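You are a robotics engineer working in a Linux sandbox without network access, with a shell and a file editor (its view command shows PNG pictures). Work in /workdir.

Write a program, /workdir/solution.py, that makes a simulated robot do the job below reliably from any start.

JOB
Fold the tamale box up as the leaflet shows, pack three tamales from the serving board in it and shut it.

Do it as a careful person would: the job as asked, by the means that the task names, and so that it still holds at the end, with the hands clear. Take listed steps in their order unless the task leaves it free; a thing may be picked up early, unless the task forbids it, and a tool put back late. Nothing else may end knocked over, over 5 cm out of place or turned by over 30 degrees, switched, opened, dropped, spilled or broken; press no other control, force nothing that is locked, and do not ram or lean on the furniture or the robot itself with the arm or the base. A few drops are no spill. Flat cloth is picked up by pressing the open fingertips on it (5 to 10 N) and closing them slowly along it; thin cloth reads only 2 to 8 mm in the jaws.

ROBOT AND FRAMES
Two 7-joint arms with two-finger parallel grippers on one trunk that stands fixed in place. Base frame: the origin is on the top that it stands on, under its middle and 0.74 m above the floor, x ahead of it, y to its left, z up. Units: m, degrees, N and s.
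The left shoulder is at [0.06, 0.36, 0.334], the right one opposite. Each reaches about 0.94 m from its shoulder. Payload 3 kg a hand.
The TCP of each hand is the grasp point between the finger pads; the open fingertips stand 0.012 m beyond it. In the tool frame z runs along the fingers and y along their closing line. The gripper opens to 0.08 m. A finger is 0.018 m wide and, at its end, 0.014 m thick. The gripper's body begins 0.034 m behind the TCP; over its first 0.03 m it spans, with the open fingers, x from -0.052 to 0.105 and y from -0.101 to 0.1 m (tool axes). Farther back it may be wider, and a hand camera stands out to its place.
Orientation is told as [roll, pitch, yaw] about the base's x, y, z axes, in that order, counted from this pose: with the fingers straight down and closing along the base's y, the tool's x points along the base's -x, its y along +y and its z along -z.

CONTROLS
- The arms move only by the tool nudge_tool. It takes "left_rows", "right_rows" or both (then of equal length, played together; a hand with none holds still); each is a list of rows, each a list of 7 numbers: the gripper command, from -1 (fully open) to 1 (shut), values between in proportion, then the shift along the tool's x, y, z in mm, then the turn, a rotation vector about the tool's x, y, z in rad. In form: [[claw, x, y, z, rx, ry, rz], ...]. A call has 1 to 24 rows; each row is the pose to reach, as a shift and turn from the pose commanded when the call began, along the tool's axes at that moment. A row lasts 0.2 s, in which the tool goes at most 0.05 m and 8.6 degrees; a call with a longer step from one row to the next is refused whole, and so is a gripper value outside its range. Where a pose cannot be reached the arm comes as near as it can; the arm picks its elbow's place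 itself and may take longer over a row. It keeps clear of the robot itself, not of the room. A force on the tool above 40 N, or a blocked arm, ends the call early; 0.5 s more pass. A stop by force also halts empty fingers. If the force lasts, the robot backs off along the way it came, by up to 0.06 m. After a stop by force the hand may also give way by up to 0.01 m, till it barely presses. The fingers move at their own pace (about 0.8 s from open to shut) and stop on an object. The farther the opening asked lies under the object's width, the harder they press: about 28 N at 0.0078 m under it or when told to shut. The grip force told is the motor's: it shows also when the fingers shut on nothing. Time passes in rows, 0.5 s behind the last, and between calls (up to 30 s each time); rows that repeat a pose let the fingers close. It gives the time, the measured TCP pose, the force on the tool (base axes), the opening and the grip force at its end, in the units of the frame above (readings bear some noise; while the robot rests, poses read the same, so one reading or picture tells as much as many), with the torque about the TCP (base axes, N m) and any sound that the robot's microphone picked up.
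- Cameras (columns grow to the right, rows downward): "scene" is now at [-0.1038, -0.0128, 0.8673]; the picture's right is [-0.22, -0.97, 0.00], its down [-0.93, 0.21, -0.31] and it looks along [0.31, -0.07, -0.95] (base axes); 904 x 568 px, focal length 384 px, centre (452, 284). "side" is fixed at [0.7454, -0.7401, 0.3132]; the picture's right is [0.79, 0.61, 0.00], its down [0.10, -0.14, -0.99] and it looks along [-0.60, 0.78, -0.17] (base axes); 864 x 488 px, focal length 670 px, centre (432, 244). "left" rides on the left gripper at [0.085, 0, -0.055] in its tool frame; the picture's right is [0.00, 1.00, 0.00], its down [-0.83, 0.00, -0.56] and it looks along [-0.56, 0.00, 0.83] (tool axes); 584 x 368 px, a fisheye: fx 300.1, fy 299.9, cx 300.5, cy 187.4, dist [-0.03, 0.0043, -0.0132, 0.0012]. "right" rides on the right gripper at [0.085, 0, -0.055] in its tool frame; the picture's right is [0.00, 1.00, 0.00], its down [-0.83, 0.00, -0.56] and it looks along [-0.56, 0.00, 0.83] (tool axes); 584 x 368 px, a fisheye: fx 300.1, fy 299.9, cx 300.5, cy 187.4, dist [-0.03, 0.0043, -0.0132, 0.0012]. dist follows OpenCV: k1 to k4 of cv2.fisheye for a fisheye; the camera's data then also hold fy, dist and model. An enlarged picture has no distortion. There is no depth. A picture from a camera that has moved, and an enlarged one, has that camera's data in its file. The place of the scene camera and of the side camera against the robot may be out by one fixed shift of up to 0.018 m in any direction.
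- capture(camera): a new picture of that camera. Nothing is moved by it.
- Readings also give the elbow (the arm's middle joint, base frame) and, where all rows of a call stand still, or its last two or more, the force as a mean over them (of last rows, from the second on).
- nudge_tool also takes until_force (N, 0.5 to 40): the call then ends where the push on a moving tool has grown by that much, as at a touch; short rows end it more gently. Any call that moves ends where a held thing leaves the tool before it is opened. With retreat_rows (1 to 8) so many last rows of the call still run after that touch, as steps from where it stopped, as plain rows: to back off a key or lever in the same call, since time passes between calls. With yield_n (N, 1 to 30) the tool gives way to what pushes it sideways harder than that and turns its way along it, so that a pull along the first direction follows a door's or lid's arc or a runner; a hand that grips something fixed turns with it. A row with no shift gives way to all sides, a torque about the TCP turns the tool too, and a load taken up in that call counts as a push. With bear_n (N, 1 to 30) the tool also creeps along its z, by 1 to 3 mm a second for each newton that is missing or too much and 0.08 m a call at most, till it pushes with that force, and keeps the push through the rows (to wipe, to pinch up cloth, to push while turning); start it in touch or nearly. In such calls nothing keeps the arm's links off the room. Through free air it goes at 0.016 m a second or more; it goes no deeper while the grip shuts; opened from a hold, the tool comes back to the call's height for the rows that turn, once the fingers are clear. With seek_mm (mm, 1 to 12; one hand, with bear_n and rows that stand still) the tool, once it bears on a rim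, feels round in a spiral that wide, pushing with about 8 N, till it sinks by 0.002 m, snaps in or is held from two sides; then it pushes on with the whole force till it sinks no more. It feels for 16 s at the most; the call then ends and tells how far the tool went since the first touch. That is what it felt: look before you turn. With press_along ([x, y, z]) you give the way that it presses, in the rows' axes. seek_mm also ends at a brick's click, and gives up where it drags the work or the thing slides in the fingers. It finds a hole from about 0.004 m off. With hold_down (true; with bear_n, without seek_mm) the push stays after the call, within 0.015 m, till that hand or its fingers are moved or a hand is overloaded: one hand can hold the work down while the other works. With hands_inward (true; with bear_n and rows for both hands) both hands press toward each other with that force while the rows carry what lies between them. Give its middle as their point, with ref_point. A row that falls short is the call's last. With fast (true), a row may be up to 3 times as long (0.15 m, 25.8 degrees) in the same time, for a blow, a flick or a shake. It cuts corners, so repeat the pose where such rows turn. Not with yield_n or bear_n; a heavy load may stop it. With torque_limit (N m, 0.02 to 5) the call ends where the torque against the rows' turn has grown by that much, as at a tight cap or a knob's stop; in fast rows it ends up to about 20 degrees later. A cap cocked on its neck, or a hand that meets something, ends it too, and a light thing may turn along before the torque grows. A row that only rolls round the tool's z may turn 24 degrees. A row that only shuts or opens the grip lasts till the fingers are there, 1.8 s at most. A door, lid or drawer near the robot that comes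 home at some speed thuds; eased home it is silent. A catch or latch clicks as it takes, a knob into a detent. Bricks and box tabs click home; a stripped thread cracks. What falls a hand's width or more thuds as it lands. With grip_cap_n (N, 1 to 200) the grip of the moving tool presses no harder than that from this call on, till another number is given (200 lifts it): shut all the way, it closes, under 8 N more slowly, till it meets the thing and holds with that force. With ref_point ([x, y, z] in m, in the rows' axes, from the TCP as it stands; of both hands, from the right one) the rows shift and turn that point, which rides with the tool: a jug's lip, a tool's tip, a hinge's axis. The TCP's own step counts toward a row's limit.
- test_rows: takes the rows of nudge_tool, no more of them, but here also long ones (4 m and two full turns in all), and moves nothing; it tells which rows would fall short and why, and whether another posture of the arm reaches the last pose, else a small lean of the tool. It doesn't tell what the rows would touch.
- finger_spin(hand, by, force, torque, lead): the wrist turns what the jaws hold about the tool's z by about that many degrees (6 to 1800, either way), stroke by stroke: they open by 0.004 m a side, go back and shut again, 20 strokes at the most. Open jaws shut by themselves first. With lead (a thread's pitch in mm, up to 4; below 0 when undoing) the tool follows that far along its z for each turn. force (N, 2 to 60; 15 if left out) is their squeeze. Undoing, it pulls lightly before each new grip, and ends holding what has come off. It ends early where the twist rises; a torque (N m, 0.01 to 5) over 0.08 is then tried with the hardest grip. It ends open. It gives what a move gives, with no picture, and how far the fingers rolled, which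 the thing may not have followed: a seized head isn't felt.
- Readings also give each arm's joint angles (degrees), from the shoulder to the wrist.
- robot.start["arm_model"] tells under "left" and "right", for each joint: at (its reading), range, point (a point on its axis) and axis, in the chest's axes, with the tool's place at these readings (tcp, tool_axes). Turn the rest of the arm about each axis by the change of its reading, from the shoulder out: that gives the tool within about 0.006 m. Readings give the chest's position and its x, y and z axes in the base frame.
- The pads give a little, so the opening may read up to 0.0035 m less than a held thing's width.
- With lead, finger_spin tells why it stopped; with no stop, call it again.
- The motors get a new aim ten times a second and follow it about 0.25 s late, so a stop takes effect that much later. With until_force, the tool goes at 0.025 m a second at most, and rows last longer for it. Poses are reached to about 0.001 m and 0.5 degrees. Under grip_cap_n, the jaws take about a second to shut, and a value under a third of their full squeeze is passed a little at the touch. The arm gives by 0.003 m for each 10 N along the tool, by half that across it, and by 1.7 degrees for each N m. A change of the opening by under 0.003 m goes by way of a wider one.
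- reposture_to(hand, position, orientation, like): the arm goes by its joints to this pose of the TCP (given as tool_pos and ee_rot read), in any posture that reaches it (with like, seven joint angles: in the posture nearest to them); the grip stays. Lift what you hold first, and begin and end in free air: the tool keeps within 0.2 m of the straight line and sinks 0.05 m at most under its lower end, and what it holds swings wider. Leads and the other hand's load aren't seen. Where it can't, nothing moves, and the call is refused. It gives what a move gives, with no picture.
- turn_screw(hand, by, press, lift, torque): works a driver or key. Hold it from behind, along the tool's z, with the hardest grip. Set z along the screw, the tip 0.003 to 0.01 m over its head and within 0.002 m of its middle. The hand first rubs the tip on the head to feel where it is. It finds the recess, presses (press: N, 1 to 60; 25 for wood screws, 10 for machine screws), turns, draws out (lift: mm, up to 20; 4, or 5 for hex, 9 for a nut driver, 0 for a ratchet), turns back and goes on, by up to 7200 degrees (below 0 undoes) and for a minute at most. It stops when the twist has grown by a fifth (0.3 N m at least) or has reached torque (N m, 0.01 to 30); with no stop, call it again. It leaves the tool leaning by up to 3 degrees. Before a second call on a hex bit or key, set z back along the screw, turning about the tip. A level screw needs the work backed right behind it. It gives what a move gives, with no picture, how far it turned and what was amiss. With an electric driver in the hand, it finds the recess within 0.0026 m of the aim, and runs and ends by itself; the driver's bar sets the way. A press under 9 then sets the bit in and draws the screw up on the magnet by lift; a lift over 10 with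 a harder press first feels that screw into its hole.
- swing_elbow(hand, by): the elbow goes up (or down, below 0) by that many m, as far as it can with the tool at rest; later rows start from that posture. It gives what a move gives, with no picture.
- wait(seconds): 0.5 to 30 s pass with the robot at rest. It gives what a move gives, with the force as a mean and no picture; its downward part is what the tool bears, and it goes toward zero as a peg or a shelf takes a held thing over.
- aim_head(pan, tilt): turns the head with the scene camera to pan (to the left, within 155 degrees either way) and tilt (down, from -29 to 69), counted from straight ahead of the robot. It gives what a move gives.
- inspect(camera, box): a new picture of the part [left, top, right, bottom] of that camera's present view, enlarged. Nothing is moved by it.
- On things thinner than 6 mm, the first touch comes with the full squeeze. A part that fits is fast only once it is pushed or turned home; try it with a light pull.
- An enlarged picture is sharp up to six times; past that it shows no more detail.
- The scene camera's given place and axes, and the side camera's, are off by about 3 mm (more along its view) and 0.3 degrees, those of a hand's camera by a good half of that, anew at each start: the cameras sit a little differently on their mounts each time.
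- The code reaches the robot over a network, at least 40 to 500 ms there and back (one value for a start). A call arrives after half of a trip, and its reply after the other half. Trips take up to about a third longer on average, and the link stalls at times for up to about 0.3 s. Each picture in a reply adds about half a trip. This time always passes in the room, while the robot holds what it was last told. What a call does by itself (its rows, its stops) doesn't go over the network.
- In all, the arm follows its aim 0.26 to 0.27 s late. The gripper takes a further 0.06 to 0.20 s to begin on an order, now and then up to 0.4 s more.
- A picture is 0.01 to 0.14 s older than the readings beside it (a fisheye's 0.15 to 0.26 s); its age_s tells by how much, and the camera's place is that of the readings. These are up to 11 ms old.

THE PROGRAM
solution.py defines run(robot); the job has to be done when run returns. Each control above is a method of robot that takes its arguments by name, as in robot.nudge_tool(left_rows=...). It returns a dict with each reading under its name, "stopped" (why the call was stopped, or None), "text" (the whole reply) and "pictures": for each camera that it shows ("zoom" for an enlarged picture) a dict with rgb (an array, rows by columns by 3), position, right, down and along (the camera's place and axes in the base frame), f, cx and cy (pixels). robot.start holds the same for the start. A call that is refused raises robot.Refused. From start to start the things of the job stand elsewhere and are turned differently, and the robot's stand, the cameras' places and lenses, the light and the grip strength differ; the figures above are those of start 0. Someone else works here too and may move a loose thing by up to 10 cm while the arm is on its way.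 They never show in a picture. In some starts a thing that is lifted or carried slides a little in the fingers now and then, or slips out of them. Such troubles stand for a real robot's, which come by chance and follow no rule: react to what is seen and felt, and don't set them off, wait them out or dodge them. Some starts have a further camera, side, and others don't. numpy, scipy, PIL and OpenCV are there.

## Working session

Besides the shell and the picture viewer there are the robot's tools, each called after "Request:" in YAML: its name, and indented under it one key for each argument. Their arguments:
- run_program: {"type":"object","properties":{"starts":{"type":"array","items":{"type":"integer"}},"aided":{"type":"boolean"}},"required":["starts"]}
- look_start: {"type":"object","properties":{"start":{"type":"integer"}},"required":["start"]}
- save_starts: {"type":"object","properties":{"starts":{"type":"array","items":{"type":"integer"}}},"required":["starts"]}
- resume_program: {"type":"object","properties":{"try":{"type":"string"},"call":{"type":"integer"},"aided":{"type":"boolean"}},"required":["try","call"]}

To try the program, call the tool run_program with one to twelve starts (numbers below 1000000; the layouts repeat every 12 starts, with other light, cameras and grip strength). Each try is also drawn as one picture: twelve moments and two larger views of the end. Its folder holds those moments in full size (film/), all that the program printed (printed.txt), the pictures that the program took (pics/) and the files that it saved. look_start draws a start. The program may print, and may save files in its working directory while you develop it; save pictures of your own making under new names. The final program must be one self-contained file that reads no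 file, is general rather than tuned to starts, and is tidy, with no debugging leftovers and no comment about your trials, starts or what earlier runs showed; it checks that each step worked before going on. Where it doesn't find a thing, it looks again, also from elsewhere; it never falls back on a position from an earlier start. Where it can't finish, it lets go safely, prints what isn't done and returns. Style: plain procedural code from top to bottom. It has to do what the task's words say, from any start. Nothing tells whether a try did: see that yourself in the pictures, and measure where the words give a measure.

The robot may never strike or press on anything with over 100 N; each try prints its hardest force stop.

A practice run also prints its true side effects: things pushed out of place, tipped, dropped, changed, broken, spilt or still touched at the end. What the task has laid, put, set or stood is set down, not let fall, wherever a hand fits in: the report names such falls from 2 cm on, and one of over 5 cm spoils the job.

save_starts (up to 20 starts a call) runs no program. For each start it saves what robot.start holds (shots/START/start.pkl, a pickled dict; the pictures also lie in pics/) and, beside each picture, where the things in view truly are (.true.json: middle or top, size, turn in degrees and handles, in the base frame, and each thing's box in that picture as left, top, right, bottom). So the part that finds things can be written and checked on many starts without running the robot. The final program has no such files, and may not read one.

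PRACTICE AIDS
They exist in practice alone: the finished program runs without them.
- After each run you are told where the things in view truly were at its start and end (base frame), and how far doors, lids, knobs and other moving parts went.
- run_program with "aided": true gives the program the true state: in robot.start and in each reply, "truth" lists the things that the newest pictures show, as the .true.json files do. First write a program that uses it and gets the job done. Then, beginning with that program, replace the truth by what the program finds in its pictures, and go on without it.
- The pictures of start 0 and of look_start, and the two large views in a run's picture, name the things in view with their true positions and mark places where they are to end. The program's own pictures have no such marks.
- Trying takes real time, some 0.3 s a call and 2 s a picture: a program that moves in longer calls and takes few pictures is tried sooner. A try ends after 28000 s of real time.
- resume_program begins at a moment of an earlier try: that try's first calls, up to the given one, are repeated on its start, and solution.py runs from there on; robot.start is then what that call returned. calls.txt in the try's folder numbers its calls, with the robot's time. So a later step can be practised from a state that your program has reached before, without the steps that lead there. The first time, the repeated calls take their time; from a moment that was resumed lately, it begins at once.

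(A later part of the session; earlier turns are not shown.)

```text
truly, at the end (base frame, m): tamale box middle [0.098, -0.111, 0.002], turned 178.0 degrees; tamale middle [0.146, 0.195, 0.022], turned -180.0 degrees; tamale box inside top [0.098, -0.112, 0.003], turned 178.0 degrees; tamale middle [0.064, 0.195, 0.022], turned 175.0 degrees; tamale middle [0.228, 0.195, 0.022], turned -175.0 degrees; box leaflet middle [0.483, -0.201, 0.133], turned -86.0 degrees; serving board middle [0.146, 0.195, 0.006], turned -90.0 degrees; tamale box left back ear middle [0.2, -0.215, 0.02], turned to 0.0 degrees (shut 90.0, open 0.0); tamale box left side middle [0.204, -0.115, 0.02], turned to 43.3 degrees (shut 90.0, open 0.0); tamale box left front ear middle [0.208, -0.015, 0.02], turned to 0.0 degrees (shut 90.0, open 0.0); tamale box left lid wing middle [0.193, -0.314, 0.002], turned to 0.0 degrees (shut 90.0, open 0.0); tamale box inner wall middle [0.104, 0.049, 0.002], turned to -0.0 degrees (shut 90.0, open 0.0); tamale box back wall middle [0.095, -0.211, 0.002], turned to -0.0 degrees (shut 90.0, open 0.0); tamale box wall top middle [0.103, 0.02, 0.002], turned to 0.0 degrees (shut 90.0, open 0.0); tamale box lid middle [0.091, -0.307, 0.002], turned to 0.0 degrees (shut 90.0, open 0.0); tamale box front wall middle [0.102, -0.01, 0.002], turned to 0.1 degrees (shut 90.0, open 0.0)
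truly, parts that move: door lever turns from 0 (shut) to 40 (open) degrees: -0 at the start, -0 to -0 on the way, -0 at the end; tamale box left side turns from 90 (shut) to 0 (open) degrees: -0 at the start, -0 to 87.5 on the way, 43.3 at the end; tamale box left front ear turns from 90 (shut) to 0 (open) degrees: -0 at the start, -0 to 0.1 on the way, 0 at the end; tamale box left back ear turns from 90 (shut) to 0 (open) degrees: 0 at the start, 0 to 0.1 on the way, 0 at the end; tamale box left lid wing turns from 90 (shut) to 0 (open) degrees: 0 at the start, 0 to 0 on the way, 0 at the end; tamale box lid flap turns from 90 (shut) to 0 (open) degrees: 0 at the start, 0 to 0 on the way, 0 at the end; tamale box lid turns from 90 (shut) to 0 (open) degrees: 0 at the start, 0 to 0 on the way, 0 at the end; tamale box inner wall turns from 90 (shut) to 0 (open) degrees: -0 at the start, -0 to -0 on the way, -0 at the end
[131] Trying to crease the far wall: the far wall is not between the fingers.
[150] Trying to crease the far wall: the far wall is not between the fingers.
[168] Trying to crease the far wall: the far wall is not between the fingers.
[186] Trying to crease the far wall: the far wall is not between the fingers.
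[194] Stopped: four attempts failed. Not done: crease the far wall, raise the near wall, fold the front ears in, crease the front, raise the front, roll the front over, fold the back ears in, fold the near wing, fold the far wing, fold the flap, raise the back wall, pack three tamales, shut the box.

start 16: the program ran to its end; ended at 244 s after 113 calls; force stops 3, the hardest at 40 N; side effects: none; picture: runs/083_start16/film.png
truly, at the start (base frame, m): tamale box middle [0.163, -0.103, 0.002], turned 171.0 degrees; tamale middle [0.064, 0.195, 0.022], turned 175.0 degrees; tamale box inside top [0.162, -0.105, 0.003], turned 171.0 degrees; tamale middle [0.228, 0.195, 0.022], turned -175.0 degrees; tamale middle [0.146, 0.195, 0.022], turned -180.0 degrees; box leaflet middle [0.442, -0.232, 0.133], turned -108.0 degrees; tamale box left front ear middle [0.289, -0.021, 0.002], turned to -0.0 degrees (shut 90.0, open 0.0); door lever middle [0.772, 0.612, 0.281], turned to -0.0 degrees (shut 0.0, open 40.0); tamale box left side middle [0.274, -0.12, 0.002], turned to -0.0 degrees (shut 90.0, open 0.0); tamale box inner wall middle [0.187, 0.055, 0.002], turned to -0.0 degrees (shut 90.0, open 0.0); tamale box wall top middle [0.182, 0.026, 0.002], turned to -0.0 degrees (shut 90.0, open 0.0); tamale box left back ear middle [0.259, -0.219, 0.002], turned to 0.0 degrees (shut 90.0, open 0.0); tamale box front wall middle [0.178, -0.004, 0.002], turned to -0.0 degrees (shut 90.0, open 0.0)
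truly, at the end (base frame, m): tamale box middle [0.097, -0.105, 0.002], turned 178.0 degrees; tamale middle [0.064, 0.195, 0.022], turned 175.0 degrees; tamale box inside top [0.097, -0.107, 0.003], turned 178.0 degrees; tamale middle [0.228, 0.195, 0.022], turned -175.0 degrees; tamale middle [0.146, 0.195, 0.022], turned -180.0 degrees; box leaflet middle [0.476, -0.244, 0.133], turned -108.0 degrees; serving board middle [0.146, 0.195, 0.006], turned -90.0 degrees; tamale box left back ear middle [0.2, -0.209, 0.019], turned to 0.1 degrees (shut 90.0, open 0.0); tamale box left side middle [0.203, -0.109, 0.019], turned to 42.2 degrees (shut 90.0, open 0.0); tamale box left front ear middle [0.207, -0.009, 0.019], turned to 0.0 degrees (shut 90.0, open 0.0); tamale box left lid wing middle [0.192, -0.308, 0.002], turned to 0.1 degrees (shut 90.0, open 0.0); tamale box inner wall middle [0.103, 0.055, 0.002], turned to -0.0 degrees (shut 90.0, open 0.0); tamale box wall top middle [0.102, 0.025, 0.002], turned to -0.0 degrees (shut 90.0, open 0.0); tamale box back wall middle [0.094, -0.206, 0.002], turned to -0.0 degrees (shut 90.0, open 0.0); tamale box front wall middle [0.101, -0.004, 0.002], turned to 0.2 degrees (shut 90.0, open 0.0); tamale box lid middle [0.09, -0.301, 0.002], turned to 0.0 degrees (shut 90.0, open 0.0)
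truly, parts that move: tamale box left front ear turns from 90 (shut) to 0 (open) degrees: -0 at the start, -0 to -0 on the way, 0 at the end; door lever turns from 0 (shut) to 40 (open) degrees: -0 at the start, -0 to -0 on the way, -0 at the end; tamale box left side turns from 90 (shut) to 0 (open) degrees: -0 at the start, -0 to 84.8 on the way, 42.2 at the end; tamale box inner wall turns from 90 (shut) to 0 (open) degrees: -0 at the start, -0 to -0 on the way, -0 at the end; tamale box wall top turns from 90 (shut) to 0 (open) degrees: -0 at the start, -0 to -0 on the way, -0 at the end; tamale box left back ear turns from 90 (shut) to 0 (open) degrees: 0 at the start, 0 to 0.1 on the way, 0.1 at the end; tamale box front wall turns from 90 (shut) to 0 (open) degrees: -0 at the start, -0 to 0.2 on the way, 0.2 at the end; tamale box left lid wing turns from 90 (shut) to 0 (open) degrees: 0 at the start, 0 to 0.1 on the way, 0.1 at the end
[172] Trying to crease the far wall: the far wall is not between the fingers.
[193] Trying to crease the far wall: the far wall is not between the fingers.
[214] Trying to crease the far wall: the far wall is not between the fingers.
[234] Trying to crease the far wall: the far wall is not between the fingers.
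[243] Stopped: four attempts failed. Not done: crease the far wall, raise the near wall, fold the front ears in, crease the front, raise the front, roll the front over, fold the back ears in, fold the near wing, fold the far wing, fold the flap, raise the back wall, pack three tamales, shut the box.

start 17: the program ran to its end; ended at 233 s after 111 calls; force stops 0; side effects: none; picture: runs/083_start17/film.png
truly, at the start (base frame, m): tamale box middle [0.189, -0.141, 0.002], turned -176.0 degrees; tamale middle [0.146, 0.195, 0.022], turned -180.0 degrees; tamale box inside top [0.189, -0.143, 0.003], turned -176.0 degrees; tamale middle [0.064, 0.195, 0.022], turned 175.0 degrees; tamale middle [0.228, 0.195, 0.022], turned -175.0 degrees; box leaflet middle [0.451, -0.234, 0.133], turned -87.0 degrees; tamale box left side middle [0.302, -0.133, 0.002], turned to -0.0 degrees (shut 90.0, open 0.0); door lever middle [0.772, 0.612, 0.281], turned to -0.0 degrees (shut 0.0, open 40.0); tamale box left back ear middle [0.309, -0.233, 0.002], turned to 0.0 degrees (shut 90.0, open 0.0); tamale box left front ear middle [0.294, -0.033, 0.002], turned to -0.0 degrees (shut 90.0, open 0.0); tamale box left lid wing middle [0.305, -0.333, 0.002], turned to 0.0 degrees (shut 90.0, open 0.0); tamale box back wall middle [0.196, -0.242, 0.002], turned to -0.0 degrees (shut 90.0, open 0.0); tamale box front wall middle [0.181, -0.04, 0.002], turned to -0.0 degrees (shut 90.0, open 0.0); tamale box wall top middle [0.179, -0.011, 0.002], turned to -0.0 degrees (shut 90.0, open 0.0); tamale box inner wall middle [0.177, 0.019, 0.002], turned to -0.0 degrees (shut 90.0, open 0.0); tamale box lid middle [0.203, -0.337, 0.002], turned to 0.0 degrees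 (shut 90.0, open 0.0)
truly, at the end (base frame, m): tamale box middle [0.094, -0.127, 0.002], turned -174.0 degrees; tamale middle [0.146, 0.195, 0.022], turned -180.0 degrees; tamale box inside top [0.094, -0.129, 0.003], turned -174.0 degrees; tamale middle [0.064, 0.195, 0.022], turned 175.0 degrees; tamale middle [0.228, 0.195, 0.022], turned -175.0 degrees; box leaflet middle [0.477, -0.232, 0.133], turned -87.0 degrees; serving board middle [0.146, 0.195, 0.006], turned -90.0 degrees; tamale box left back ear middle [0.21, -0.216, 0.019], turned to 0.0 degrees (shut 90.0, open 0.0); tamale box left side middle [0.2, -0.116, 0.019], turned to 42.1 degrees (shut 90.0, open 0.0); tamale box left lid wing middle [0.216, -0.315, 0.002], turned to 0.1 degrees (shut 90.0, open 0.0); tamale box left front ear middle [0.189, -0.017, 0.019], turned to 0.0 degrees (shut 90.0, open 0.0); tamale box back wall middle [0.104, -0.227, 0.002], turned to -0.0 degrees (shut 90.0, open 0.0); tamale box lid middle [0.114, -0.322, 0.002], turned to -0.0 degrees (shut 90.0, open 0.0); tamale box inner wall middle [0.078, 0.032, 0.002], turned to 0.0 degrees (shut 90.0, open 0.0); tamale box wall top middle [0.081, 0.003, 0.002], turned to 0.1 degrees (shut 90.0, open 0.0); tamale box front wall middle [0.084, -0.027, 0.002], turned to 0.1 degrees (shut 90.0, open 0.0)
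truly, parts that move: tamale box left side turns from 90 (shut) to 0 (open) degrees: -0 at the start, -0 to 84.8 on the way, 42.1 at the end; door lever turns from 0 (shut) to 40 (open) degrees: -0 at the start, -0 to -0 on the way, -0 at the end; tamale box left back ear turns from 90 (shut) to 0 (open) degrees: 0 at the start, 0 to 0.1 on the way, 0 at the end; tamale box left front ear turns from 90 (shut) to 0 (open) degrees: -0 at the start, -0 to -0 on the way, 0 at the end; tamale box left lid wing turns from 90 (shut) to 0 (open) degrees: 0 at the start, 0 to 0.1 on the way, 0.1 at the end; tamale box back wall turns from 90 (shut) to 0 (open) degrees: -0 at the start, -0 to 0.1 on the way, -0 at the end; tamale box front wall turns from 90 (shut) to 0 (open) degrees: -0 at the start, -0 to 0.2 on the way, 0.1 at the end; tamale box wall top turns from 90 (shut) to 0 (open) degrees: -0 at the start, -0 to 0.1 on the way, 0.1 at the end
[164] Trying to crease the far wall: the far wall is not between the fingers.
[184] Trying to crease the far wall: the far wall is not between the fingers.
[204] Trying to crease the far wall: the far wall is not between the fingers.
[224] Trying to crease the far wall: the far wall is not between the fingers.
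[232] Stopped: four attempts failed. Not done: crease the far wall, raise the near wall, fold the front ears in, crease the front, raise the front, roll the front over, fold the back ears in, fold the near wing, fold the far wing, fold the flap, raise the back wall, pack three tamales, shut the box.

start 18: the program ran to its end; ended at 247 s after 118 calls; force stops 0; side effects: none; picture: runs/083_start18/film.png
truly, at the start (base frame, m): tamale box middle [0.209, -0.141, 0.002], turned -174.0 degrees; tamale middle [0.228, 0.195, 0.022], turned -175.0 degrees; tamale box inside top [0.209, -0.143, 0.003], turned -174.0 degrees; tamale middle [0.064, 0.195, 0.022], turned 175.0 degrees; tamale middle [0.146, 0.195, 0.022], turned -180.0 degrees; box leaflet middle [0.459, -0.215, 0.133], turned -83.0 degrees; door lever middle [0.772, 0.612, 0.281], turned to -0.0 degrees (shut 0.0, open 40.0); tamale box left back ear middle [0.332, -0.228, 0.002], turned to 0.0 degrees (shut 90.0, open 0.0); tamale box left lid wing middle [0.331, -0.329, 0.002], turned to 0.0 degrees (shut 90.0, open 0.0); tamale box left side middle [0.321, -0.129, 0.002], turned to -0.0 degrees (shut 90.0, open 0.0); tamale box left front ear middle [0.31, -0.03, 0.002], turned to -0.0 degrees (shut 90.0, open 0.0)
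truly, at the end (base frame, m): tamale box middle [0.091, -0.123, 0.002], turned -177.0 degrees; tamale middle [0.228, 0.195, 0.022], turned -175.0 degrees; tamale box inside top [0.091, -0.125, 0.003], turned -177.0 degrees; tamale middle [0.064, 0.195, 0.022], turned 175.0 degrees; tamale middle [0.146, 0.195, 0.022], turned -180.0 degrees; box leaflet middle [0.485, -0.212, 0.133], turned -83.0 degrees; serving board middle [0.146, 0.195, 0.006], turned -90.0 degrees; tamale box left back ear middle [0.201, -0.218, 0.019], turned to 0.0 degrees (shut 90.0, open 0.0); tamale box left side middle [0.197, -0.118, 0.019], turned to 42.3 degrees (shut 90.0, open 0.0); tamale box left lid wing middle [0.202, -0.318, 0.002], turned to 0.0 degrees (shut 90.0, open 0.0); tamale box left front ear middle [0.192, -0.018, 0.019], turned to 0.0 degrees (shut 90.0, open 0.0); tamale box back wall middle [0.095, -0.224, 0.002], turned to -0.0 degrees (shut 90.0, open 0.0); tamale box inner wall middle [0.083, 0.037, 0.002], turned to 0.0 degrees (shut 90.0, open 0.0); tamale box lid middle [0.099, -0.319, 0.002], turned to 0.0 degrees (shut 90.0, open 0.0); tamale box wall top middle [0.085, 0.007, 0.002], turned to 0.2 degrees (shut 90.0, open 0.0); tamale box front wall middle [0.086, -0.022, 0.002], turned to 0.1 degrees (shut 90.0, open 0.0)
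truly, parts that move: door lever turns from 0 (shut) to 40 (open) degrees: -0 at the start, -0 to -0 on the way, -0 at the end; tamale box left back ear turns from 90 (shut) to 0 (open) degrees: 0 at the start, 0 to 0.1 on the way, 0 at the end; tamale box left lid wing turns from 90 (shut) to 0 (open) degrees: 0 at the start, 0 to 0 on the way, 0 at the end; tamale box left side turns from 90 (shut) to 0 (open) degrees: -0 at the start, -0 to 85 on the way, 42.3 at the end; tamale box left front ear turns from 90 (shut) to 0 (open) degrees: -0 at the start, -0 to -0 on the way, 0 at the end; tamale box lid flap turns from 90 (shut) to 0 (open) degrees: 0 at the start, 0 to 0 on the way, 0 at the end; tamale box lid turns from 90 (shut) to 0 (open) degrees: 0 at the start, 0 to 0 on the way, 0 at the end; tamale box inner wall turns from 90 (shut) to 0 (open) degrees: -0 at the start, -0 to -0 on the way, 0 at the end
[177] Trying to crease the far wall: the far wall is not between the fingers.
[197] Trying to crease the far wall: the far wall is not between the fingers.
[218] Trying to crease the far wall: the far wall is not between the fingers.
[238] Trying to crease the far wall: the far wall is not between the fingers.
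[246] Stopped: four attempts failed. Not done: crease the far wall, raise the near wall, fold the front ears in, crease the front, raise the front, roll the front over, fold the back ears in, fold the near wing, fold the far wing, fold the flap, raise the back wall, pack three tamales, shut the box.

start 19: the program ran to its end; ended at 225 s after 121 calls; force stops 3, the hardest at 40 N; side effects: none; picture: runs/083_start19/film.png
truly, at the start (base frame, m): tamale box middle [0.139, -0.133, 0.002], turned 174.0 degrees; tamale middle [0.146, 0.195, 0.022], turned -180.0 degrees; tamale box inside top [0.139, -0.135, 0.003], turned 174.0 degrees; tamale middle [0.228, 0.195, 0.022], turned -175.0 degrees; tamale middle [0.064, 0.195, 0.022], turned 175.0 degrees; box leaflet middle [0.466, -0.182, 0.133], turned -87.0 degrees; door lever middle [0.772, 0.612, 0.281], turned to -0.0 degrees (shut 0.0, open 40.0); tamale box left side middle [0.252, -0.144, 0.002], turned to -0.0 degrees (shut 90.0, open 0.0); tamale box left front ear middle [0.261, -0.045, 0.002], turned to -0.0 degrees (shut 90.0, open 0.0)
truly, at the end (base frame, m): tamale box middle [0.086, -0.114, 0.002], turned 179.0 degrees; tamale middle [0.146, 0.195, 0.022], turned -180.0 degrees; tamale box inside top [0.086, -0.116, 0.003], turned 179.0 degrees; tamale middle [0.228, 0.195, 0.022], turned -175.0 degrees; tamale middle [0.064, 0.195, 0.022], turned 175.0 degrees; box leaflet middle [0.471, -0.183, 0.133], turned -87.0 degrees; serving board middle [0.146, 0.195, 0.006], turned -90.0 degrees; tamale box left back ear middle [0.191, -0.216, 0.019], turned to 0.1 degrees (shut 90.0, open 0.0); tamale box left side middle [0.192, -0.116, 0.019], turned to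 42.1 degrees (shut 90.0, open 0.0); tamale box left front ear middle [0.194, -0.016, 0.019], turned to 0.0 degrees (shut 90.0, open 0.0); tamale box left lid wing middle [0.185, -0.315, 0.002], turned to 0.1 degrees (shut 90.0, open 0.0); tamale box inner wall middle [0.088, 0.046, 0.002], turned to -0.0 degrees (shut 90.0, open 0.0); tamale box back wall middle [0.084, -0.215, 0.002], turned to -0.0 degrees (shut 90.0, open 0.0); tamale box wall top middle [0.088, 0.017, 0.002], turned to 0.2 degrees (shut 90.0, open 0.0); tamale box lid middle [0.083, -0.31, 0.002], turned to 0.0 degrees (shut 90.0, open 0.0); tamale box front wall middle [0.088, -0.013, 0.002], turned to 0.2 degrees (shut 90.0, open 0.0)
truly, parts that move: door lever turns from 0 (shut) to 40 (open) degrees: -0 at the start, -0 to -0 on the way, -0 at the end; tamale box left side turns from 90 (shut) to 0 (open) degrees: -0 at the start, -0 to 85.1 on the way, 42.1 at the end; tamale box left front ear turns from 90 (shut) to 0 (open) degrees: -0 at the start, -0 to -0 on the way, 0 at the end; tamale box left lid wing turns from 90 (shut) to 0 (open) degrees: 0 at the start, 0 to 0.1 on the way, 0.1 at the end; tamale box left back ear turns from 90 (shut) to 0 (open) degrees: 0 at the start, 0 to 0.1 on the way, 0.1 at the end; tamale box inner wall turns from 90 (shut) to 0 (open) degrees: -0 at the start, -0 to -0 on the way, -0 at the end; tamale box wall top turns from 90 (shut) to 0 (open) degrees: -0 at the start, -0 to 0.2 on the way, 0.2 at the end; tamale box front wall turns from 90 (shut) to 0 (open) degrees: -0 at the start, -0 to 0.2 on the way, 0.2 at the end
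[164] Trying to crease the far wall: the far wall is not between the fingers.
[182] Trying to crease the far wall: the far wall is not between the fingers.
[199] Trying to crease the far wall: the far wall is not between the fingers.
[217] Trying to crease the far wall: the far wall is not between the fingers.
[224] Stopped: four attempts failed. Not done: crease the far wall, raise the near wall, fold the front ears in, crease the front, raise the front, roll the front over, fold the back ears in, fold the near wing, fold the far wing, fold the flap, raise the back wall, pack three tamales, shut the box.

start 20: the program ran to its end; ended at 195 s after 94 calls; force stops 0; side effects: none; picture: runs/083_start20/film.png
truly, at the start (base frame, m): tamale box middle [0.192, -0.109, 0.002], turned -172.0 degrees; tamale middle [0.228, 0.195, 0.022], turned -175.0 degrees; tamale box inside top [0.192, -0.111, 0.003], turned -172.0 degrees; tamale middle [0.146, 0.195, 0.022], turned -180.0 degrees; tamale middle [0.064, 0.195, 0.022], turned 175.0 degrees; box leaflet middle [0.49, -0.182, 0.133], turned -80.0 degrees; door lever middle [0.772, 0.612, 0.281], turned to -0.0 degrees (shut 0.0, open 40.0)
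truly, at the end (base frame, m): tamale box middle [0.091, -0.12, 0.002], turned -173.0 degrees; tamale middle [0.228, 0.195, 0.022], turned -175.0 degrees; tamale box inside top [0.092, -0.121, 0.003], turned -173.0 degrees; tamale middle [0.146, 0.195, 0.022], turned -180.0 degrees; tamale middle [0.064, 0.195, 0.022], turned 175.0 degrees; box leaflet middle [0.49, -0.182, 0.133], turned -80.0 degrees; serving board middle [0.146, 0.195, 0.006], turned -90.0 degrees; tamale box left back ear middle [0.208, -0.207, 0.019], turned to 0.0 degrees (shut 90.0, open 0.0); tamale box left side middle [0.197, -0.107, 0.019], turned to 42.2 degrees (shut 90.0, open 0.0); tamale box left lid wing middle [0.216, -0.306, 0.002], turned to 0.1 degrees (shut 90.0, open 0.0); tamale box left front ear middle [0.185, -0.008, 0.019], turned to 0.0 degrees (shut 90.0, open 0.0); tamale box back wall middle [0.103, -0.22, 0.002], turned to -0.0 degrees (shut 90.0, open 0.0); tamale box lid middle [0.114, -0.315, 0.002], turned to 0.0 degrees (shut 90.0, open 0.0); tamale box inner wall middle [0.073, 0.039, 0.002], turned to 0.0 degrees (shut 90.0, open 0.0); tamale box wall top middle [0.076, 0.01, 0.002], turned to 0.0 degrees (shut 90.0, open 0.0); tamale box front wall middle [0.08, -0.02, 0.002], turned to 0.1 degrees (shut 90.0, open 0.0)
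truly, parts that move: door lever turns from 0 (shut) to 40 (open) degrees: -0 at the start, -0 to -0 on the way, -0 at the end; tamale box left lid wing turns from 90 (shut) to 0 (open) degrees: 0 at the start, 0 to 0.1 on the way, 0.1 at the end; tamale box lid flap turns from 90 (shut) to 0 (open) degrees: 0 at the start, 0 to 0 on the way, 0 at the end; tamale box left back ear turns from 90 (shut) to 0 (open) degrees: 0 at the start, 0 to 0.1 on the way, 0 at the end; tamale box lid turns from 90 (shut) to 0 (open) degrees: 0 at the start, -0.1 to 0 on the way, 0 at the end; tamale box left front ear turns from 90 (shut) to 0 (open) degrees: -0 at the start, -0 to -0 on the way, 0 at the end; tamale box inner wall turns from 90 (shut) to 0 (open) degrees: -0 at the start, -0 to -0 on the way, 0 at the end; tamale box wall top turns from 90 (shut) to 0 (open) degrees: -0 at the start, -0 to -0 on the way, 0 at the end
[124] Trying to crease the far wall: the far wall is not between the fingers.
[144] Trying to crease the far wall: the far wall is not between the fingers.
[166] Trying to crease the far wall: the far wall is not between the fingers.
[186] Trying to crease the far wall: the far wall is not between the fingers.
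[195] Stopped: four attempts failed. Not done: crease the far wall, raise the near wall, fold the front ears in, crease the front, raise the front, roll the front over, fold the back ears in, fold the near wing, fold the far wing, fold the flap, raise the back wall, pack three tamales, shut the box.

start 21: the program ran to its end; ended at 223 s after 120 calls; force stops 2, the hardest at 40 N; side effects: none; picture: runs/083_start21/film.png
truly, at the start (base frame, m): tamale box middle [0.168, -0.154, 0.002], turned 154.0 degrees; tamale middle [0.064, 0.195, 0.022], turned 175.0 degrees; tamale box inside top [0.167, -0.156, 0.003], turned 154.0 degrees; tamale middle [0.228, 0.195, 0.022], turned -175.0 degrees; tamale middle [0.146, 0.195, 0.022], turned -180.0 degrees; box leaflet middle [0.446, -0.17, 0.133], turned -90.0 degrees; door lever middle [0.772, 0.612, 0.281], turned to -0.0 degrees (shut 0.0, open 40.0); tamale box left front ear middle [0.313, -0.113, 0.002], turned to -0.0 degrees (shut 90.0, open 0.0)
truly, at the end (base frame, m): tamale box middle [0.093, -0.109, 0.002], turned 174.0 degrees; tamale middle [0.064, 0.195, 0.022], turned 175.0 degrees; tamale box inside top [0.093, -0.111, 0.003], turned 174.0 degrees; tamale middle [0.228, 0.195, 0.022], turned -175.0 degrees; tamale middle [0.146, 0.195, 0.022], turned -180.0 degrees; box leaflet middle [0.466, -0.17, 0.133], turned -90.0 degrees; serving board middle [0.146, 0.195, 0.006], turned -90.0 degrees; tamale box left back ear middle [0.189, -0.219, 0.019], turned to 0.0 degrees (shut 90.0, open 0.0); tamale box left side middle [0.199, -0.12, 0.019], turned to 41.6 degrees (shut 90.0, open 0.0); tamale box left front ear middle [0.209, -0.02, 0.019], turned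 to 0.0 degrees (shut 90.0, open 0.0); tamale box left lid wing middle [0.175, -0.318, 0.002], turned to 0.0 degrees (shut 90.0, open 0.0); tamale box inner wall middle [0.109, 0.05, 0.002], turned to 0.0 degrees (shut 90.0, open 0.0); tamale box wall top middle [0.106, 0.021, 0.002], turned to 0.2 degrees (shut 90.0, open 0.0); tamale box back wall middle [0.083, -0.209, 0.002], turned to -0.0 degrees (shut 90.0, open 0.0); tamale box front wall middle [0.103, -0.009, 0.002], turned to 0.1 degrees (shut 90.0, open 0.0); tamale box lid middle [0.074, -0.304, 0.002], turned to 0.0 degrees (shut 90.0, open 0.0)
truly, parts that move: door lever turns from 0 (shut) to 40 (open) degrees: -0 at the start, -0 to -0 on the way, -0 at the end; tamale box left front ear turns from 90 (shut) to 0 (open) degrees: -0 at the start, -0 to -0 on the way, 0 at the end; tamale box left back ear turns from 90 (shut) to 0 (open) degrees: 0 at the start, 0 to 0 on the way, 0 at the end; tamale box left side turns from 90 (shut) to 0 (open) degrees: -0 at the start, -0 to 85.3 on the way, 41.6 at the end; tamale box inner wall turns from 90 (shut) to 0 (open) degrees: -0 at the start, -0 to -0 on the way, 0 at the end; tamale box wall top turns from 90 (shut) to 0 (open) degrees: -0 at the start, -0 to 0.2 on the way, 0.2 at the end; tamale box front wall turns from 90 (shut) to 0 (open) degrees: -0 at the start, -0 to 0.1 on the way, 0.1 at the end; tamale box right front ear turns from 90 (shut) to 0 (open) degrees: -0 at the start, -0 to 0.1 on the way, 0.1 at the end
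[163] Trying to crease the far wall: the far wall is not between the fingers.
[180] Trying to crease the far wall: the far wall is not between the fingers.
[198] Trying to crease the far wall: the far wall is not between the fingers.
[215] Trying to crease the far wall: the far wall is not between the fingers.
[223] Stopped: four attempts failed. Not done: crease the far wall, raise the near wall, fold the front ears in, crease the front, raise the front, roll the front over, fold the back ears in, fold the near wing, fold the far wing, fold the flap, raise the back wall, pack three tamales, shut the box.

start 22: the program ran to its end; ended at 179 s after 96 calls; force stops 1, the hardest at 40 N; side effects: none; picture: runs/083_start22/film.png
truly, at the start (base frame, m): tamale box middle [0.199, 0.117, 0.002], turned 9.0 degrees; tamale middle [0.072, -0.195, 0.022], turned 5.0 degrees; tamale box inside top [0.198, 0.118, 0.003], turned 9.0 degrees; tamale middle [0.154, -0.195, 0.022], turned 0.0 degrees; tamale middle [0.236, -0.195, 0.022], turned -5.0 degrees; tamale box right front ear middle [0.326, 0.035, 0.002], turned to -0.0 degrees (shut 90.0, open 0.0); tamale box right side middle [0.311, 0.134, 0.002], turned to -0.0 degrees (shut 90.0, open 0.0); tamale box right back ear middle [0.295, 0.233, 0.002], turned to 0.0 degrees (shut 90.0, open 0.0)
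truly, at the end (base frame, m): tamale box middle [0.101, 0.11, 0.002], turned 1.0 degrees; tamale middle [0.072, -0.195, 0.022], turned 5.0 degrees; tamale box inside top [0.101, 0.112, 0.003], turned 1.0 degrees; tamale middle [0.154, -0.195, 0.022], turned 0.0 degrees; tamale middle [0.236, -0.195, 0.022], turned -5.0 degrees; serving board middle [0.154, -0.195, 0.006], turned 90.0 degrees; tamale box right back ear middle [0.206, 0.212, 0.019], turned to 0.0 degrees (shut 90.0, open 0.0); tamale box right side middle [0.207, 0.112, 0.019], turned to 41.5 degrees (shut 90.0, open 0.0); tamale box right front ear middle [0.209, 0.012, 0.019], turned to 0.0 degrees (shut 90.0, open 0.0); tamale box right lid wing middle [0.2, 0.311, 0.002], turned to 0.0 degrees (shut 90.0, open 0.0); tamale box inner wall middle [0.104, -0.05, 0.002], turned to 0.0 degrees (shut 90.0, open 0.0); tamale box back wall middle [0.099, 0.211, 0.002], turned to -0.0 degrees (shut 90.0, open 0.0); tamale box wall top middle [0.103, -0.021, 0.002], turned to 0.0 degrees (shut 90.0, open 0.0); tamale box lid middle [0.098, 0.306, 0.002], turned to 0.0 degrees (shut 90.0, open 0.0); tamale box front wall middle [0.103, 0.009, 0.002], turned to 0.1 degrees (shut 90.0, open 0.0); yellow napkin middle [0.139, -0.123, -0.146]
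truly, parts that move: tamale box right front ear turns from 90 (shut) to 0 (open) degrees: -0 at the start, -0 to 0.1 on the way, 0 at the end; tamale box right side turns from 90 (shut) to 0 (open) degrees: -0 at the start, -0 to 84.3 on the way, 41.5 at the end; tamale box right back ear turns from 90 (shut) to 0 (open) degrees: 0 at the start, 0 to 0.1 on the way, 0 at the end; tamale box right lid wing turns from 90 (shut) to 0 (open) degrees: 0 at the start, 0 to 0 on the way, 0 at the end; tamale box inner wall turns from 90 (shut) to 0 (open) degrees: -0 at the start, -0 to -0 on the way, 0 at the end; tamale box wall top turns from 90 (shut) to 0 (open) degrees: -0 at the start, -0 to 0.1 on the way, 0 at the end; tamale box front wall turns from 90 (shut) to 0 (open) degrees: -0 at the start, -0 to 0.2 on the way, 0.1 at the end; tamale box left front ear turns from 90 (shut) to 0 (open) degrees: -0 at the start, -0 to 0.1 on the way, 0.1 at the end
[117] Trying to crease the far wall: the far wall is not between the fingers.
[135] Trying to crease the far wall: the far wall is not between the fingers.
[153] Trying to crease the far wall: the far wall is not between the fingers.
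[171] Trying to crease the far wall: the far wall is not between the fingers.
[179] Stopped: four attempts failed. Not done: crease the far wall, raise the near wall, fold the front ears in, crease the front, raise the front, roll the front over, fold the back ears in, fold the near wing, fold the far wing, fold the flap, raise the back wall, pack three tamales, shut the box.

start 23: the program ran to its end; ended at 202 s after 103 calls; force stops 0; side effects: none; picture: runs/083_start23/film.png
truly, at the start (base frame, m): tamale box middle [0.165, 0.16, 0.002], turned 21.0 degrees; tamale middle [0.154, -0.195, 0.022], turned 0.0 degrees; tamale box inside top [0.164, 0.161, 0.003], turned 21.0 degrees; tamale middle [0.236, -0.195, 0.022], turned -5.0 degrees; tamale middle [0.072, -0.195, 0.022], turned 5.0 degrees; tamale box right front ear middle [0.306, 0.105, 0.002], turned to -0.0 degrees (shut 90.0, open 0.0)
truly, at the end (base frame, m): tamale box middle [0.091, 0.112, 0.002], turned 3.0 degrees; tamale middle [0.154, -0.195, 0.022], turned 0.0 degrees; tamale box inside top [0.09, 0.114, 0.003], turned 3.0 degrees; tamale middle [0.236, -0.195, 0.022], turned -5.0 degrees; tamale middle [0.072, -0.195, 0.022], turned 5.0 degrees; serving board middle [0.154, -0.195, 0.006], turned 90.0 degrees; tamale box right back ear middle [0.192, 0.217, 0.019], turned to 0.1 degrees (shut 90.0, open 0.0); tamale box right side middle [0.197, 0.117, 0.019], turned to 42.1 degrees (shut 90.0, open 0.0); tamale box right front ear middle [0.201, 0.017, 0.019], turned to 0.0 degrees (shut 90.0, open 0.0); tamale box right lid wing middle [0.183, 0.316, 0.002], turned to 0.0 degrees (shut 90.0, open 0.0); tamale box inner wall middle [0.098,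 -0.048, 0.002], turned to 0.0 degrees (shut 90.0, open 0.0); tamale box back wall middle [0.086, 0.213, 0.002], turned to -0.0 degrees (shut 90.0, open 0.0); tamale box wall top middle [0.096, -0.019, 0.002], turned to 0.2 degrees (shut 90.0, open 0.0); tamale box front wall middle [0.095, 0.011, 0.002], turned to 0.2 degrees (shut 90.0, open 0.0); tamale box lid middle [0.082, 0.308, 0.002], turned to 0.0 degrees (shut 90.0, open 0.0); yellow napkin middle [0.132, -0.109, -0.146]
truly, parts that move: tamale box right front ear turns from 90 (shut) to 0 (open) degrees: -0 at the start, -0 to -0 on the way, 0 at the end; tamale box right back ear turns from 90 (shut) to 0 (open) degrees: 0 at the start, 0 to 0.1 on the way, 0.1 at the end; tamale box right side turns from 90 (shut) to 0 (open) degrees: -0 at the start, -0 to 85 on the way, 42.1 at the end; tamale box right lid wing turns from 90 (shut) to 0 (open) degrees: 0 at the start, 0 to 0 on the way, 0 at the end; tamale box inner wall turns from 90 (shut) to 0 (open) degrees: -0 at the start, -0 to -0 on the way, 0 at the end; tamale box wall top turns from 90 (shut) to 0 (open) degrees: -0 at the start, -0 to 0.2 on the way, 0.2 at the end; tamale box front wall turns from 90 (shut) to 0 (open) degrees: -0 at the start, -0 to 0.2 on the way, 0.2 at the end; tamale box left front ear turns from 90 (shut) to 0 (open) degrees: -0 at the start, -0 to -0 on the way, 0 at the end
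[134] Trying to crease the far wall: the far wall is not between the fingers.
[154] Trying to crease the far wall: the far wall is not between the fingers.
[173] Trying to crease the far wall: the far wall is not between the fingers.
[193] Trying to crease the far wall: the far wall is not between the fingers.
[202] Stopped: four attempts failed. Not done: crease the far wall, raise the near wall, fold the front ears in, crease the front, raise the front, roll the front over, fold the back ears in, fold the near wing, fold the far wing, fold the flap, raise the back wall, pack three tamales, shut the box.
```

```bash
cd /workdir; sed -n '/== crease/,$p' runs/083_start17/log.txt | head -12 | cut -c1-170; for r in runs/083*; do grep -h -A1 -E "^pinch" $r/log.txt | grep -m1 -E "w=[0-9]\.|w=1[0-9]\." ; done | cut -c1-120;  grep -h "calibrate\|leaflet" runs/083*/log.txt | cut -c1-100; grep -h -E "STOP|SHORT|POSTURE|REFUSED" -A1 runs/083*/log.txt | grep -v "^--" | cut -c1-130 | head -40
```

```text
== crease the far wall t=152.3
pinch:902 t=155 L=168,64,270 f=-0,-0,0 w=56.6 |  box=168,122,1
pinch:903 t=158 go L  |  box=168,122,1
   measure #21 SL share=0.92 err [0.2 0.7 -0.2]  cpu=0.2
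pinch:905 t=161 L=105,-45,24 f=1,0,0 w=56.6 |  box=168,122,1
pinch:907 t=164 L=94,-45,29 f=-0,4,17 w=7.4 | F=50 box=150,123,0
PRINT Trying to crease the far wall: the far wall is not between the fingers.
withdraw:986 t=166 L=94,-44,29 f=-0,0,2 w=18.9 | F=44 box=150,123,0
withdraw:987 t=168 L=111,-45,82 f=-0,0,0 w=18.9 | F=42 box=149,123,-1
withdraw:990 t=170 L=111,-45,114 f=0,0,1 w=18.9 |  box=149,123,-1
clear_hands:1001 t=172 go L  |  box=149,123,-1
   measure #22 S share=0.98 err [-0.0 0.4 -0.2] F=43(42) cpu=0.6
pinch:907 t=140 L=94,-45,28 f=0,4,14 w=8.2 | F=48 box=138,111,-3
pinch:907 t=164 L=94,-44,27 f=2,2,9 w=9.7 | F=47 box=141,116,7
pinch:907 t=167 L=94,-45,27 f=1,2,10 w=9.0 | F=48 box=144,118,6
pinch:907 t=131 L=94,-44,28 f=-1,5,14 w=8.4 | F=50 box=148,116,5
pinch:907 t=172 L=95,-45,28 f=1,1,15 w=8.3 | F=49 box=148,110,6
pinch:907 t=164 L=94,-45,29 f=-0,4,17 w=7.4 | F=50 box=150,123,0
pinch:907 t=177 L=94,-45,27 f=3,1,10 w=8.8 | F=47 box=146,122,1
pinch:907 t=164 L=94,-45,28 f=0,4,16 w=7.6 | F=47 box=143,116,6
pinch:907 t=124 L=94,-46,27 f=2,2,8 w=9.0 | F=46 box=149,116,-3
pinch:907 t=163 L=95,-45,28 f=1,3,13 w=8.4 | F=47 box=150,117,10
pinch:907 t=117 L=95,-46,27 f=2,4,14 w=8.5 | F=46 box=153,115,5
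pinch:907 t=134 L=94,-44,27 f=2,4,12 w=8.8 | F=48 box=146,117,6
   calibrate True err [0.7 0.6 -0.2]  [10.4 7.5 4.0 0.1 -0.1 -0.1]
   leaflet None
   calibrate True err [-0.3 0.9 0.0]  [-0.8 7.2 -0.6 -0.0 -0.1 -0.1]
   leaflet [365.0 203.0 0.5]
push_leaflet:750 t=34 F=221,74,18 f=1,1,0 w=80.0 |  box=120,138,-3
push_leaflet:751 t=36 F=247,77,19 f=-1,0,1 w=80.0 | MOVED box leaflet [5.0 0.0 0.0] box=120,138,-3
push_leaflet:752 t=40 F=183,-90,241 f=-0,-0,0 w=80.0 |  box=120,138,-3
push_leaflet:753 t=42 F=230,-388,300 f=-0,0,0 w=80.0 |  box=120,138,-3
   calibrate True err [0.6 -0.5 0.3]  [0.8 5.6 -0.4 -0.1 -0.1 0.2]
   leaflet [370.5 203.0 0.9]
   calibrate True err [-0.6 0.1 0.0]  [-10.4 3.3 -5.2 0.1 0.0 -0.2]
   leaflet [315.0 190.5 0.0]
push_leaflet:750 t=35 F=161,22,17 f=1,1,1 w=80.2 |  box=138,144,9
push_leaflet:751 t=40 F=222,12,18 f=-2,-0,3 w=80.2 | MOVED box leaflet [39.0 -1.0 0.0] box=138,144,9
push_leaflet:752 t=43 F=143,-128,239 f=-1,0,1 w=80.2 |  box=138,144,9
push_leaflet:753 t=45 F=129,-429,299 f=0,-0,1 w=80.2 |  box=138,144,9
   calibrate True err [-0.5 0.2 0.1]  [-10.5 3.5 -5.2 0.1 0.0 -0.1]
   leaflet [354.0 192.0 0.2]
pinch:905 t=164 L=104,-44,25 f=0,-0,1 w=56.1 | MOVED box leaflet [4.0 -1.0 0.0] box=163,119,7
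   calibrate True err [0.2 -0.2 0.2]  [-5.3 11.6 11.7 0.3 0.2 0.1]
   leaflet [387.5 208.0 -4.2]
   calibrate True err [1.0 0.7 -0.1]  [14.2 8.2 -0.5 0.2 -0.1 0.3]
   leaflet [353.0 203.0 18.0]
push_leaflet:750 t=38 F=178,65,19 f=0,0,-0 w=80.1 |  box=163,103,9
push_leaflet:751 t=43 F=235,75,19 f=-1,0,1 w=80.1 | MOVED box leaflet [34.0 -12.0 0.0] box=163,103,9
push_leaflet:752 t=46 F=125,-85,241 f=-0,-0,0 w=80.1 |  box=163,103,9
push_leaflet:753 t=49 F=108,-385,300 f=0,-0,-0 w=80.1 |  box=163,103,9
   calibrate True err [1.1 0.3 -0.1]  [14.3 7.8 -0.4 0.2 -0.1 0.3]
   leaflet [386.5 214.5 18.0]
   calibrate True err [-0.2 0.8 -0.2]  [9.0 -6.4 0.8 -0.1 -0.3 -0.1]
   leaflet [356.0 238.5 -3.3]
push_leaflet:750 t=37 F=139,107,16 f=-0,-1,-0 w=79.9 |  box=189,141,-4
push_leaflet:751 t=41 F=184,108,17 f=-2,0,2 w=79.9 | MOVED box leaflet [26.0 2.0 0.0] box=189,141,-4
push_leaflet:752 t=44 F=120,-93,239 f=-0,0,-0 w=79.9 |  box=189,141,-4
push_leaflet:753 t=47 F=170,-390,301 f=-1,-0,1 w=79.9 |  box=189,141,-4
   calibrate True err [-0.4 0.7 -0.2]  [8.8 -6.4 0.9 -0.1 -0.3 -0.1]
   leaflet [382.0 238.5 -3.5]
   calibrate True err [-0.1 -1.5 -0.2]  [4.1 -14.1 -4.2 -0.1 0.1 -0.0]
   leaflet [363.5 224.5 -7.3]
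push_leaflet:750 t=37 F=123,103,18 f=-0,0,0 w=80.0 |  box=209,141,-6
push_leaflet:751 t=41 F=171,102,19 f=-2,-0,3 w=80.0 | MOVED box leaflet [26.0 3.0 0.0] box=209,141,-
push_leaflet:752 t=45 F=101,-88,240 f=0,-1,0 w=80.0 |  box=209,141,-6
push_leaflet:753 t=47 F=164,-383,301 f=-0,0,0 w=80.0 |  box=209,141,-6
   calibrate True err [-0.1 -1.6 -0.2]  [3.6 -13.3 -3.7 -0.2 0.1 -0.0]
   leaflet [390.5 221.0 -7.5]
   calibrate True err [-0.2 0.5 -0.3]  [3.5 -5.6 -1.1 -0.1 -0.1 -0.0]
   leaflet [370.0 187.0 -2.7]
push_leaflet:750 t=34 F=217,35,20 f=-0,0,0 w=80.1 |  box=139,133,6
push_leaflet:751 t=37 F=243,32,22 f=-1,0,3 w=80.1 | MOVED box leaflet [5.0 -1.0 0.0] box=139,133,6
push_leaflet:752 t=40 F=151,-109,241 f=-0,-0,-0 w=80.1 |  box=139,133,6
push_leaflet:753 t=42 F=154,-409,299 f=-1,-1,1 w=80.1 |  box=139,133,6
   calibrate True err [-0.0 0.2 -0.3]  [3.7 -6.1 -1.2 -0.1 -0.1 0.1]
   leaflet [375.5 187.0 -2.5]
   calibrate True err [-0.9 0.6 -0.1]  [-9.7 -7.5 4.3 0.3 -0.0 0.2]
   leaflet [394.5 198.5 -10.5]
   calibrate True err [-0.2 -0.5 -0.1]  [-0.7 -6.2 -3.1 0.1 0.1 -0.4]
   leaflet [350.0 171.0 -0.2]
push_leaflet:750 t=34 F=151,-56,16 f=0,0,0 w=80.0 |  box=168,154,26
push_leaflet:751 t=37 F=189,-74,18 f=-2,0,3 w=80.0 | MOVED box leaflet [20.0 0.0 0.0] box=168,154,26
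push_leaflet:752 t=40 F=68,-160,239 f=1,0,1 w=80.0 |  box=168,154,26
push_leaflet:753 t=43 F=-33,-444,299 f=0,0,0 w=80.0 |  box=168,154,26
   calibrate True err [0.3 -0.5 0.0]  [-0.4 -6.2 -3.1 0.1 0.1 -0.3]
   leaflet [371.0 169.5 -0.2]
   calibrate True err [1.1 -0.2 -0.0]  [10.0 -9.7 4.7 0.1 -0.0 0.1]
   leaflet None
   calibrate True err [-0.3 -0.7 0.1]  [14.5 -1.4 -7.2 -0.1 -0.0 0.2]
   leaflet None
   STOP in row 4 (right hand): the force on the tool passed its limit at 40 N (the readings are from after the
   STOP in row 6 (right hand): the force on the tool passed its limit at 40 N (the readings are from after the
slide_blank:810 t=58 F=23,-6,3 f=-1,-2,10 w=79.6 |  box=156,106,-4
   STOP in row 5 (right hand): the force on the tool passed its limit at 40 N (the readings are from after the
rest_on:821 t=83 F=-55,-5,3 f=1,-0,3 w=79.9 |  box=157,109,-2
   STOP in row 8 (left hand): the force on the tool passed its limit at 40 N (the readings are from after the 
skim_table:838 t=92 L=152,6,0 f=-3,8,23 w=0.0 |  box=157,109,-2
   STOP in row 9 (left hand): the force on the tool passed its limit at 40 N (the readings are from after the 
slide_blank:810 t=100 F=27,-42,3 f=-3,1,9 w=80.1 |  box=161,118,7
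   STOP in row 17 (left hand): the force on the tool passed its limit at 40 N (the readings are from after the
slide_blank:810 t=54 F=-72,-26,3 f=4,-0,9 w=80.3 |  box=176,116,5
   STOP in row 3 (left hand): the force on the tool passed its limit at 40 N (the readings are from after the 
   STOP in row 4 (left hand): the force on the tool passed its limit at 40 N (the readings are from after the 
   STOP in row 6 (left hand): the force on the tool passed its limit at 40 N (the readings are from after the 
slide_blank:810 t=103 F=5,-19,3 f=-2,-2,10 w=80.1 |  box=165,111,7
   STOP in row 8 (right hand): the force on the tool passed its limit at 40 N (the readings are from after the
skim_table:838 t=116 L=152,5,0 f=-4,11,34 w=0.1 |  box=163,117,7
   STOP in row 1 (right hand): the force on the tool passed its limit at 40 N (the readings are from after the
bear:830 t=119 F=-55,-4,3 f=-1,-7,21 w=80.0 |  box=163,117,7
   STOP in row 3 (left hand): the force on the tool passed its limit at 40 N (the readings are from after the 
raise_far_wall:1047 t=149 F=-53,-5,85 f=0,1,-1 w=80.0 |  box=163,118,7
   STOP in row 9 (right hand): the force on the tool passed its limit at 40 N (the readings are from after the
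skim_table:838 t=117 L=153,5,1 f=1,-1,0 w=4.2 |  box=170,119,11
   STOP in row 7 (right hand): the force on the tool passed its limit at 40 N (the readings are from after the
raise_panel:863 t=126 L=147,6,1 f=11,1,-1 w=0.0 |  box=169,120,11
   STOP in row 3 (right hand): the force on the tool passed its limit at 40 N (the readings are from after the
raise_far_wall:1047 t=101 F=-53,-6,85 f=0,-0,1 w=80.0 |  box=172,117,6
```

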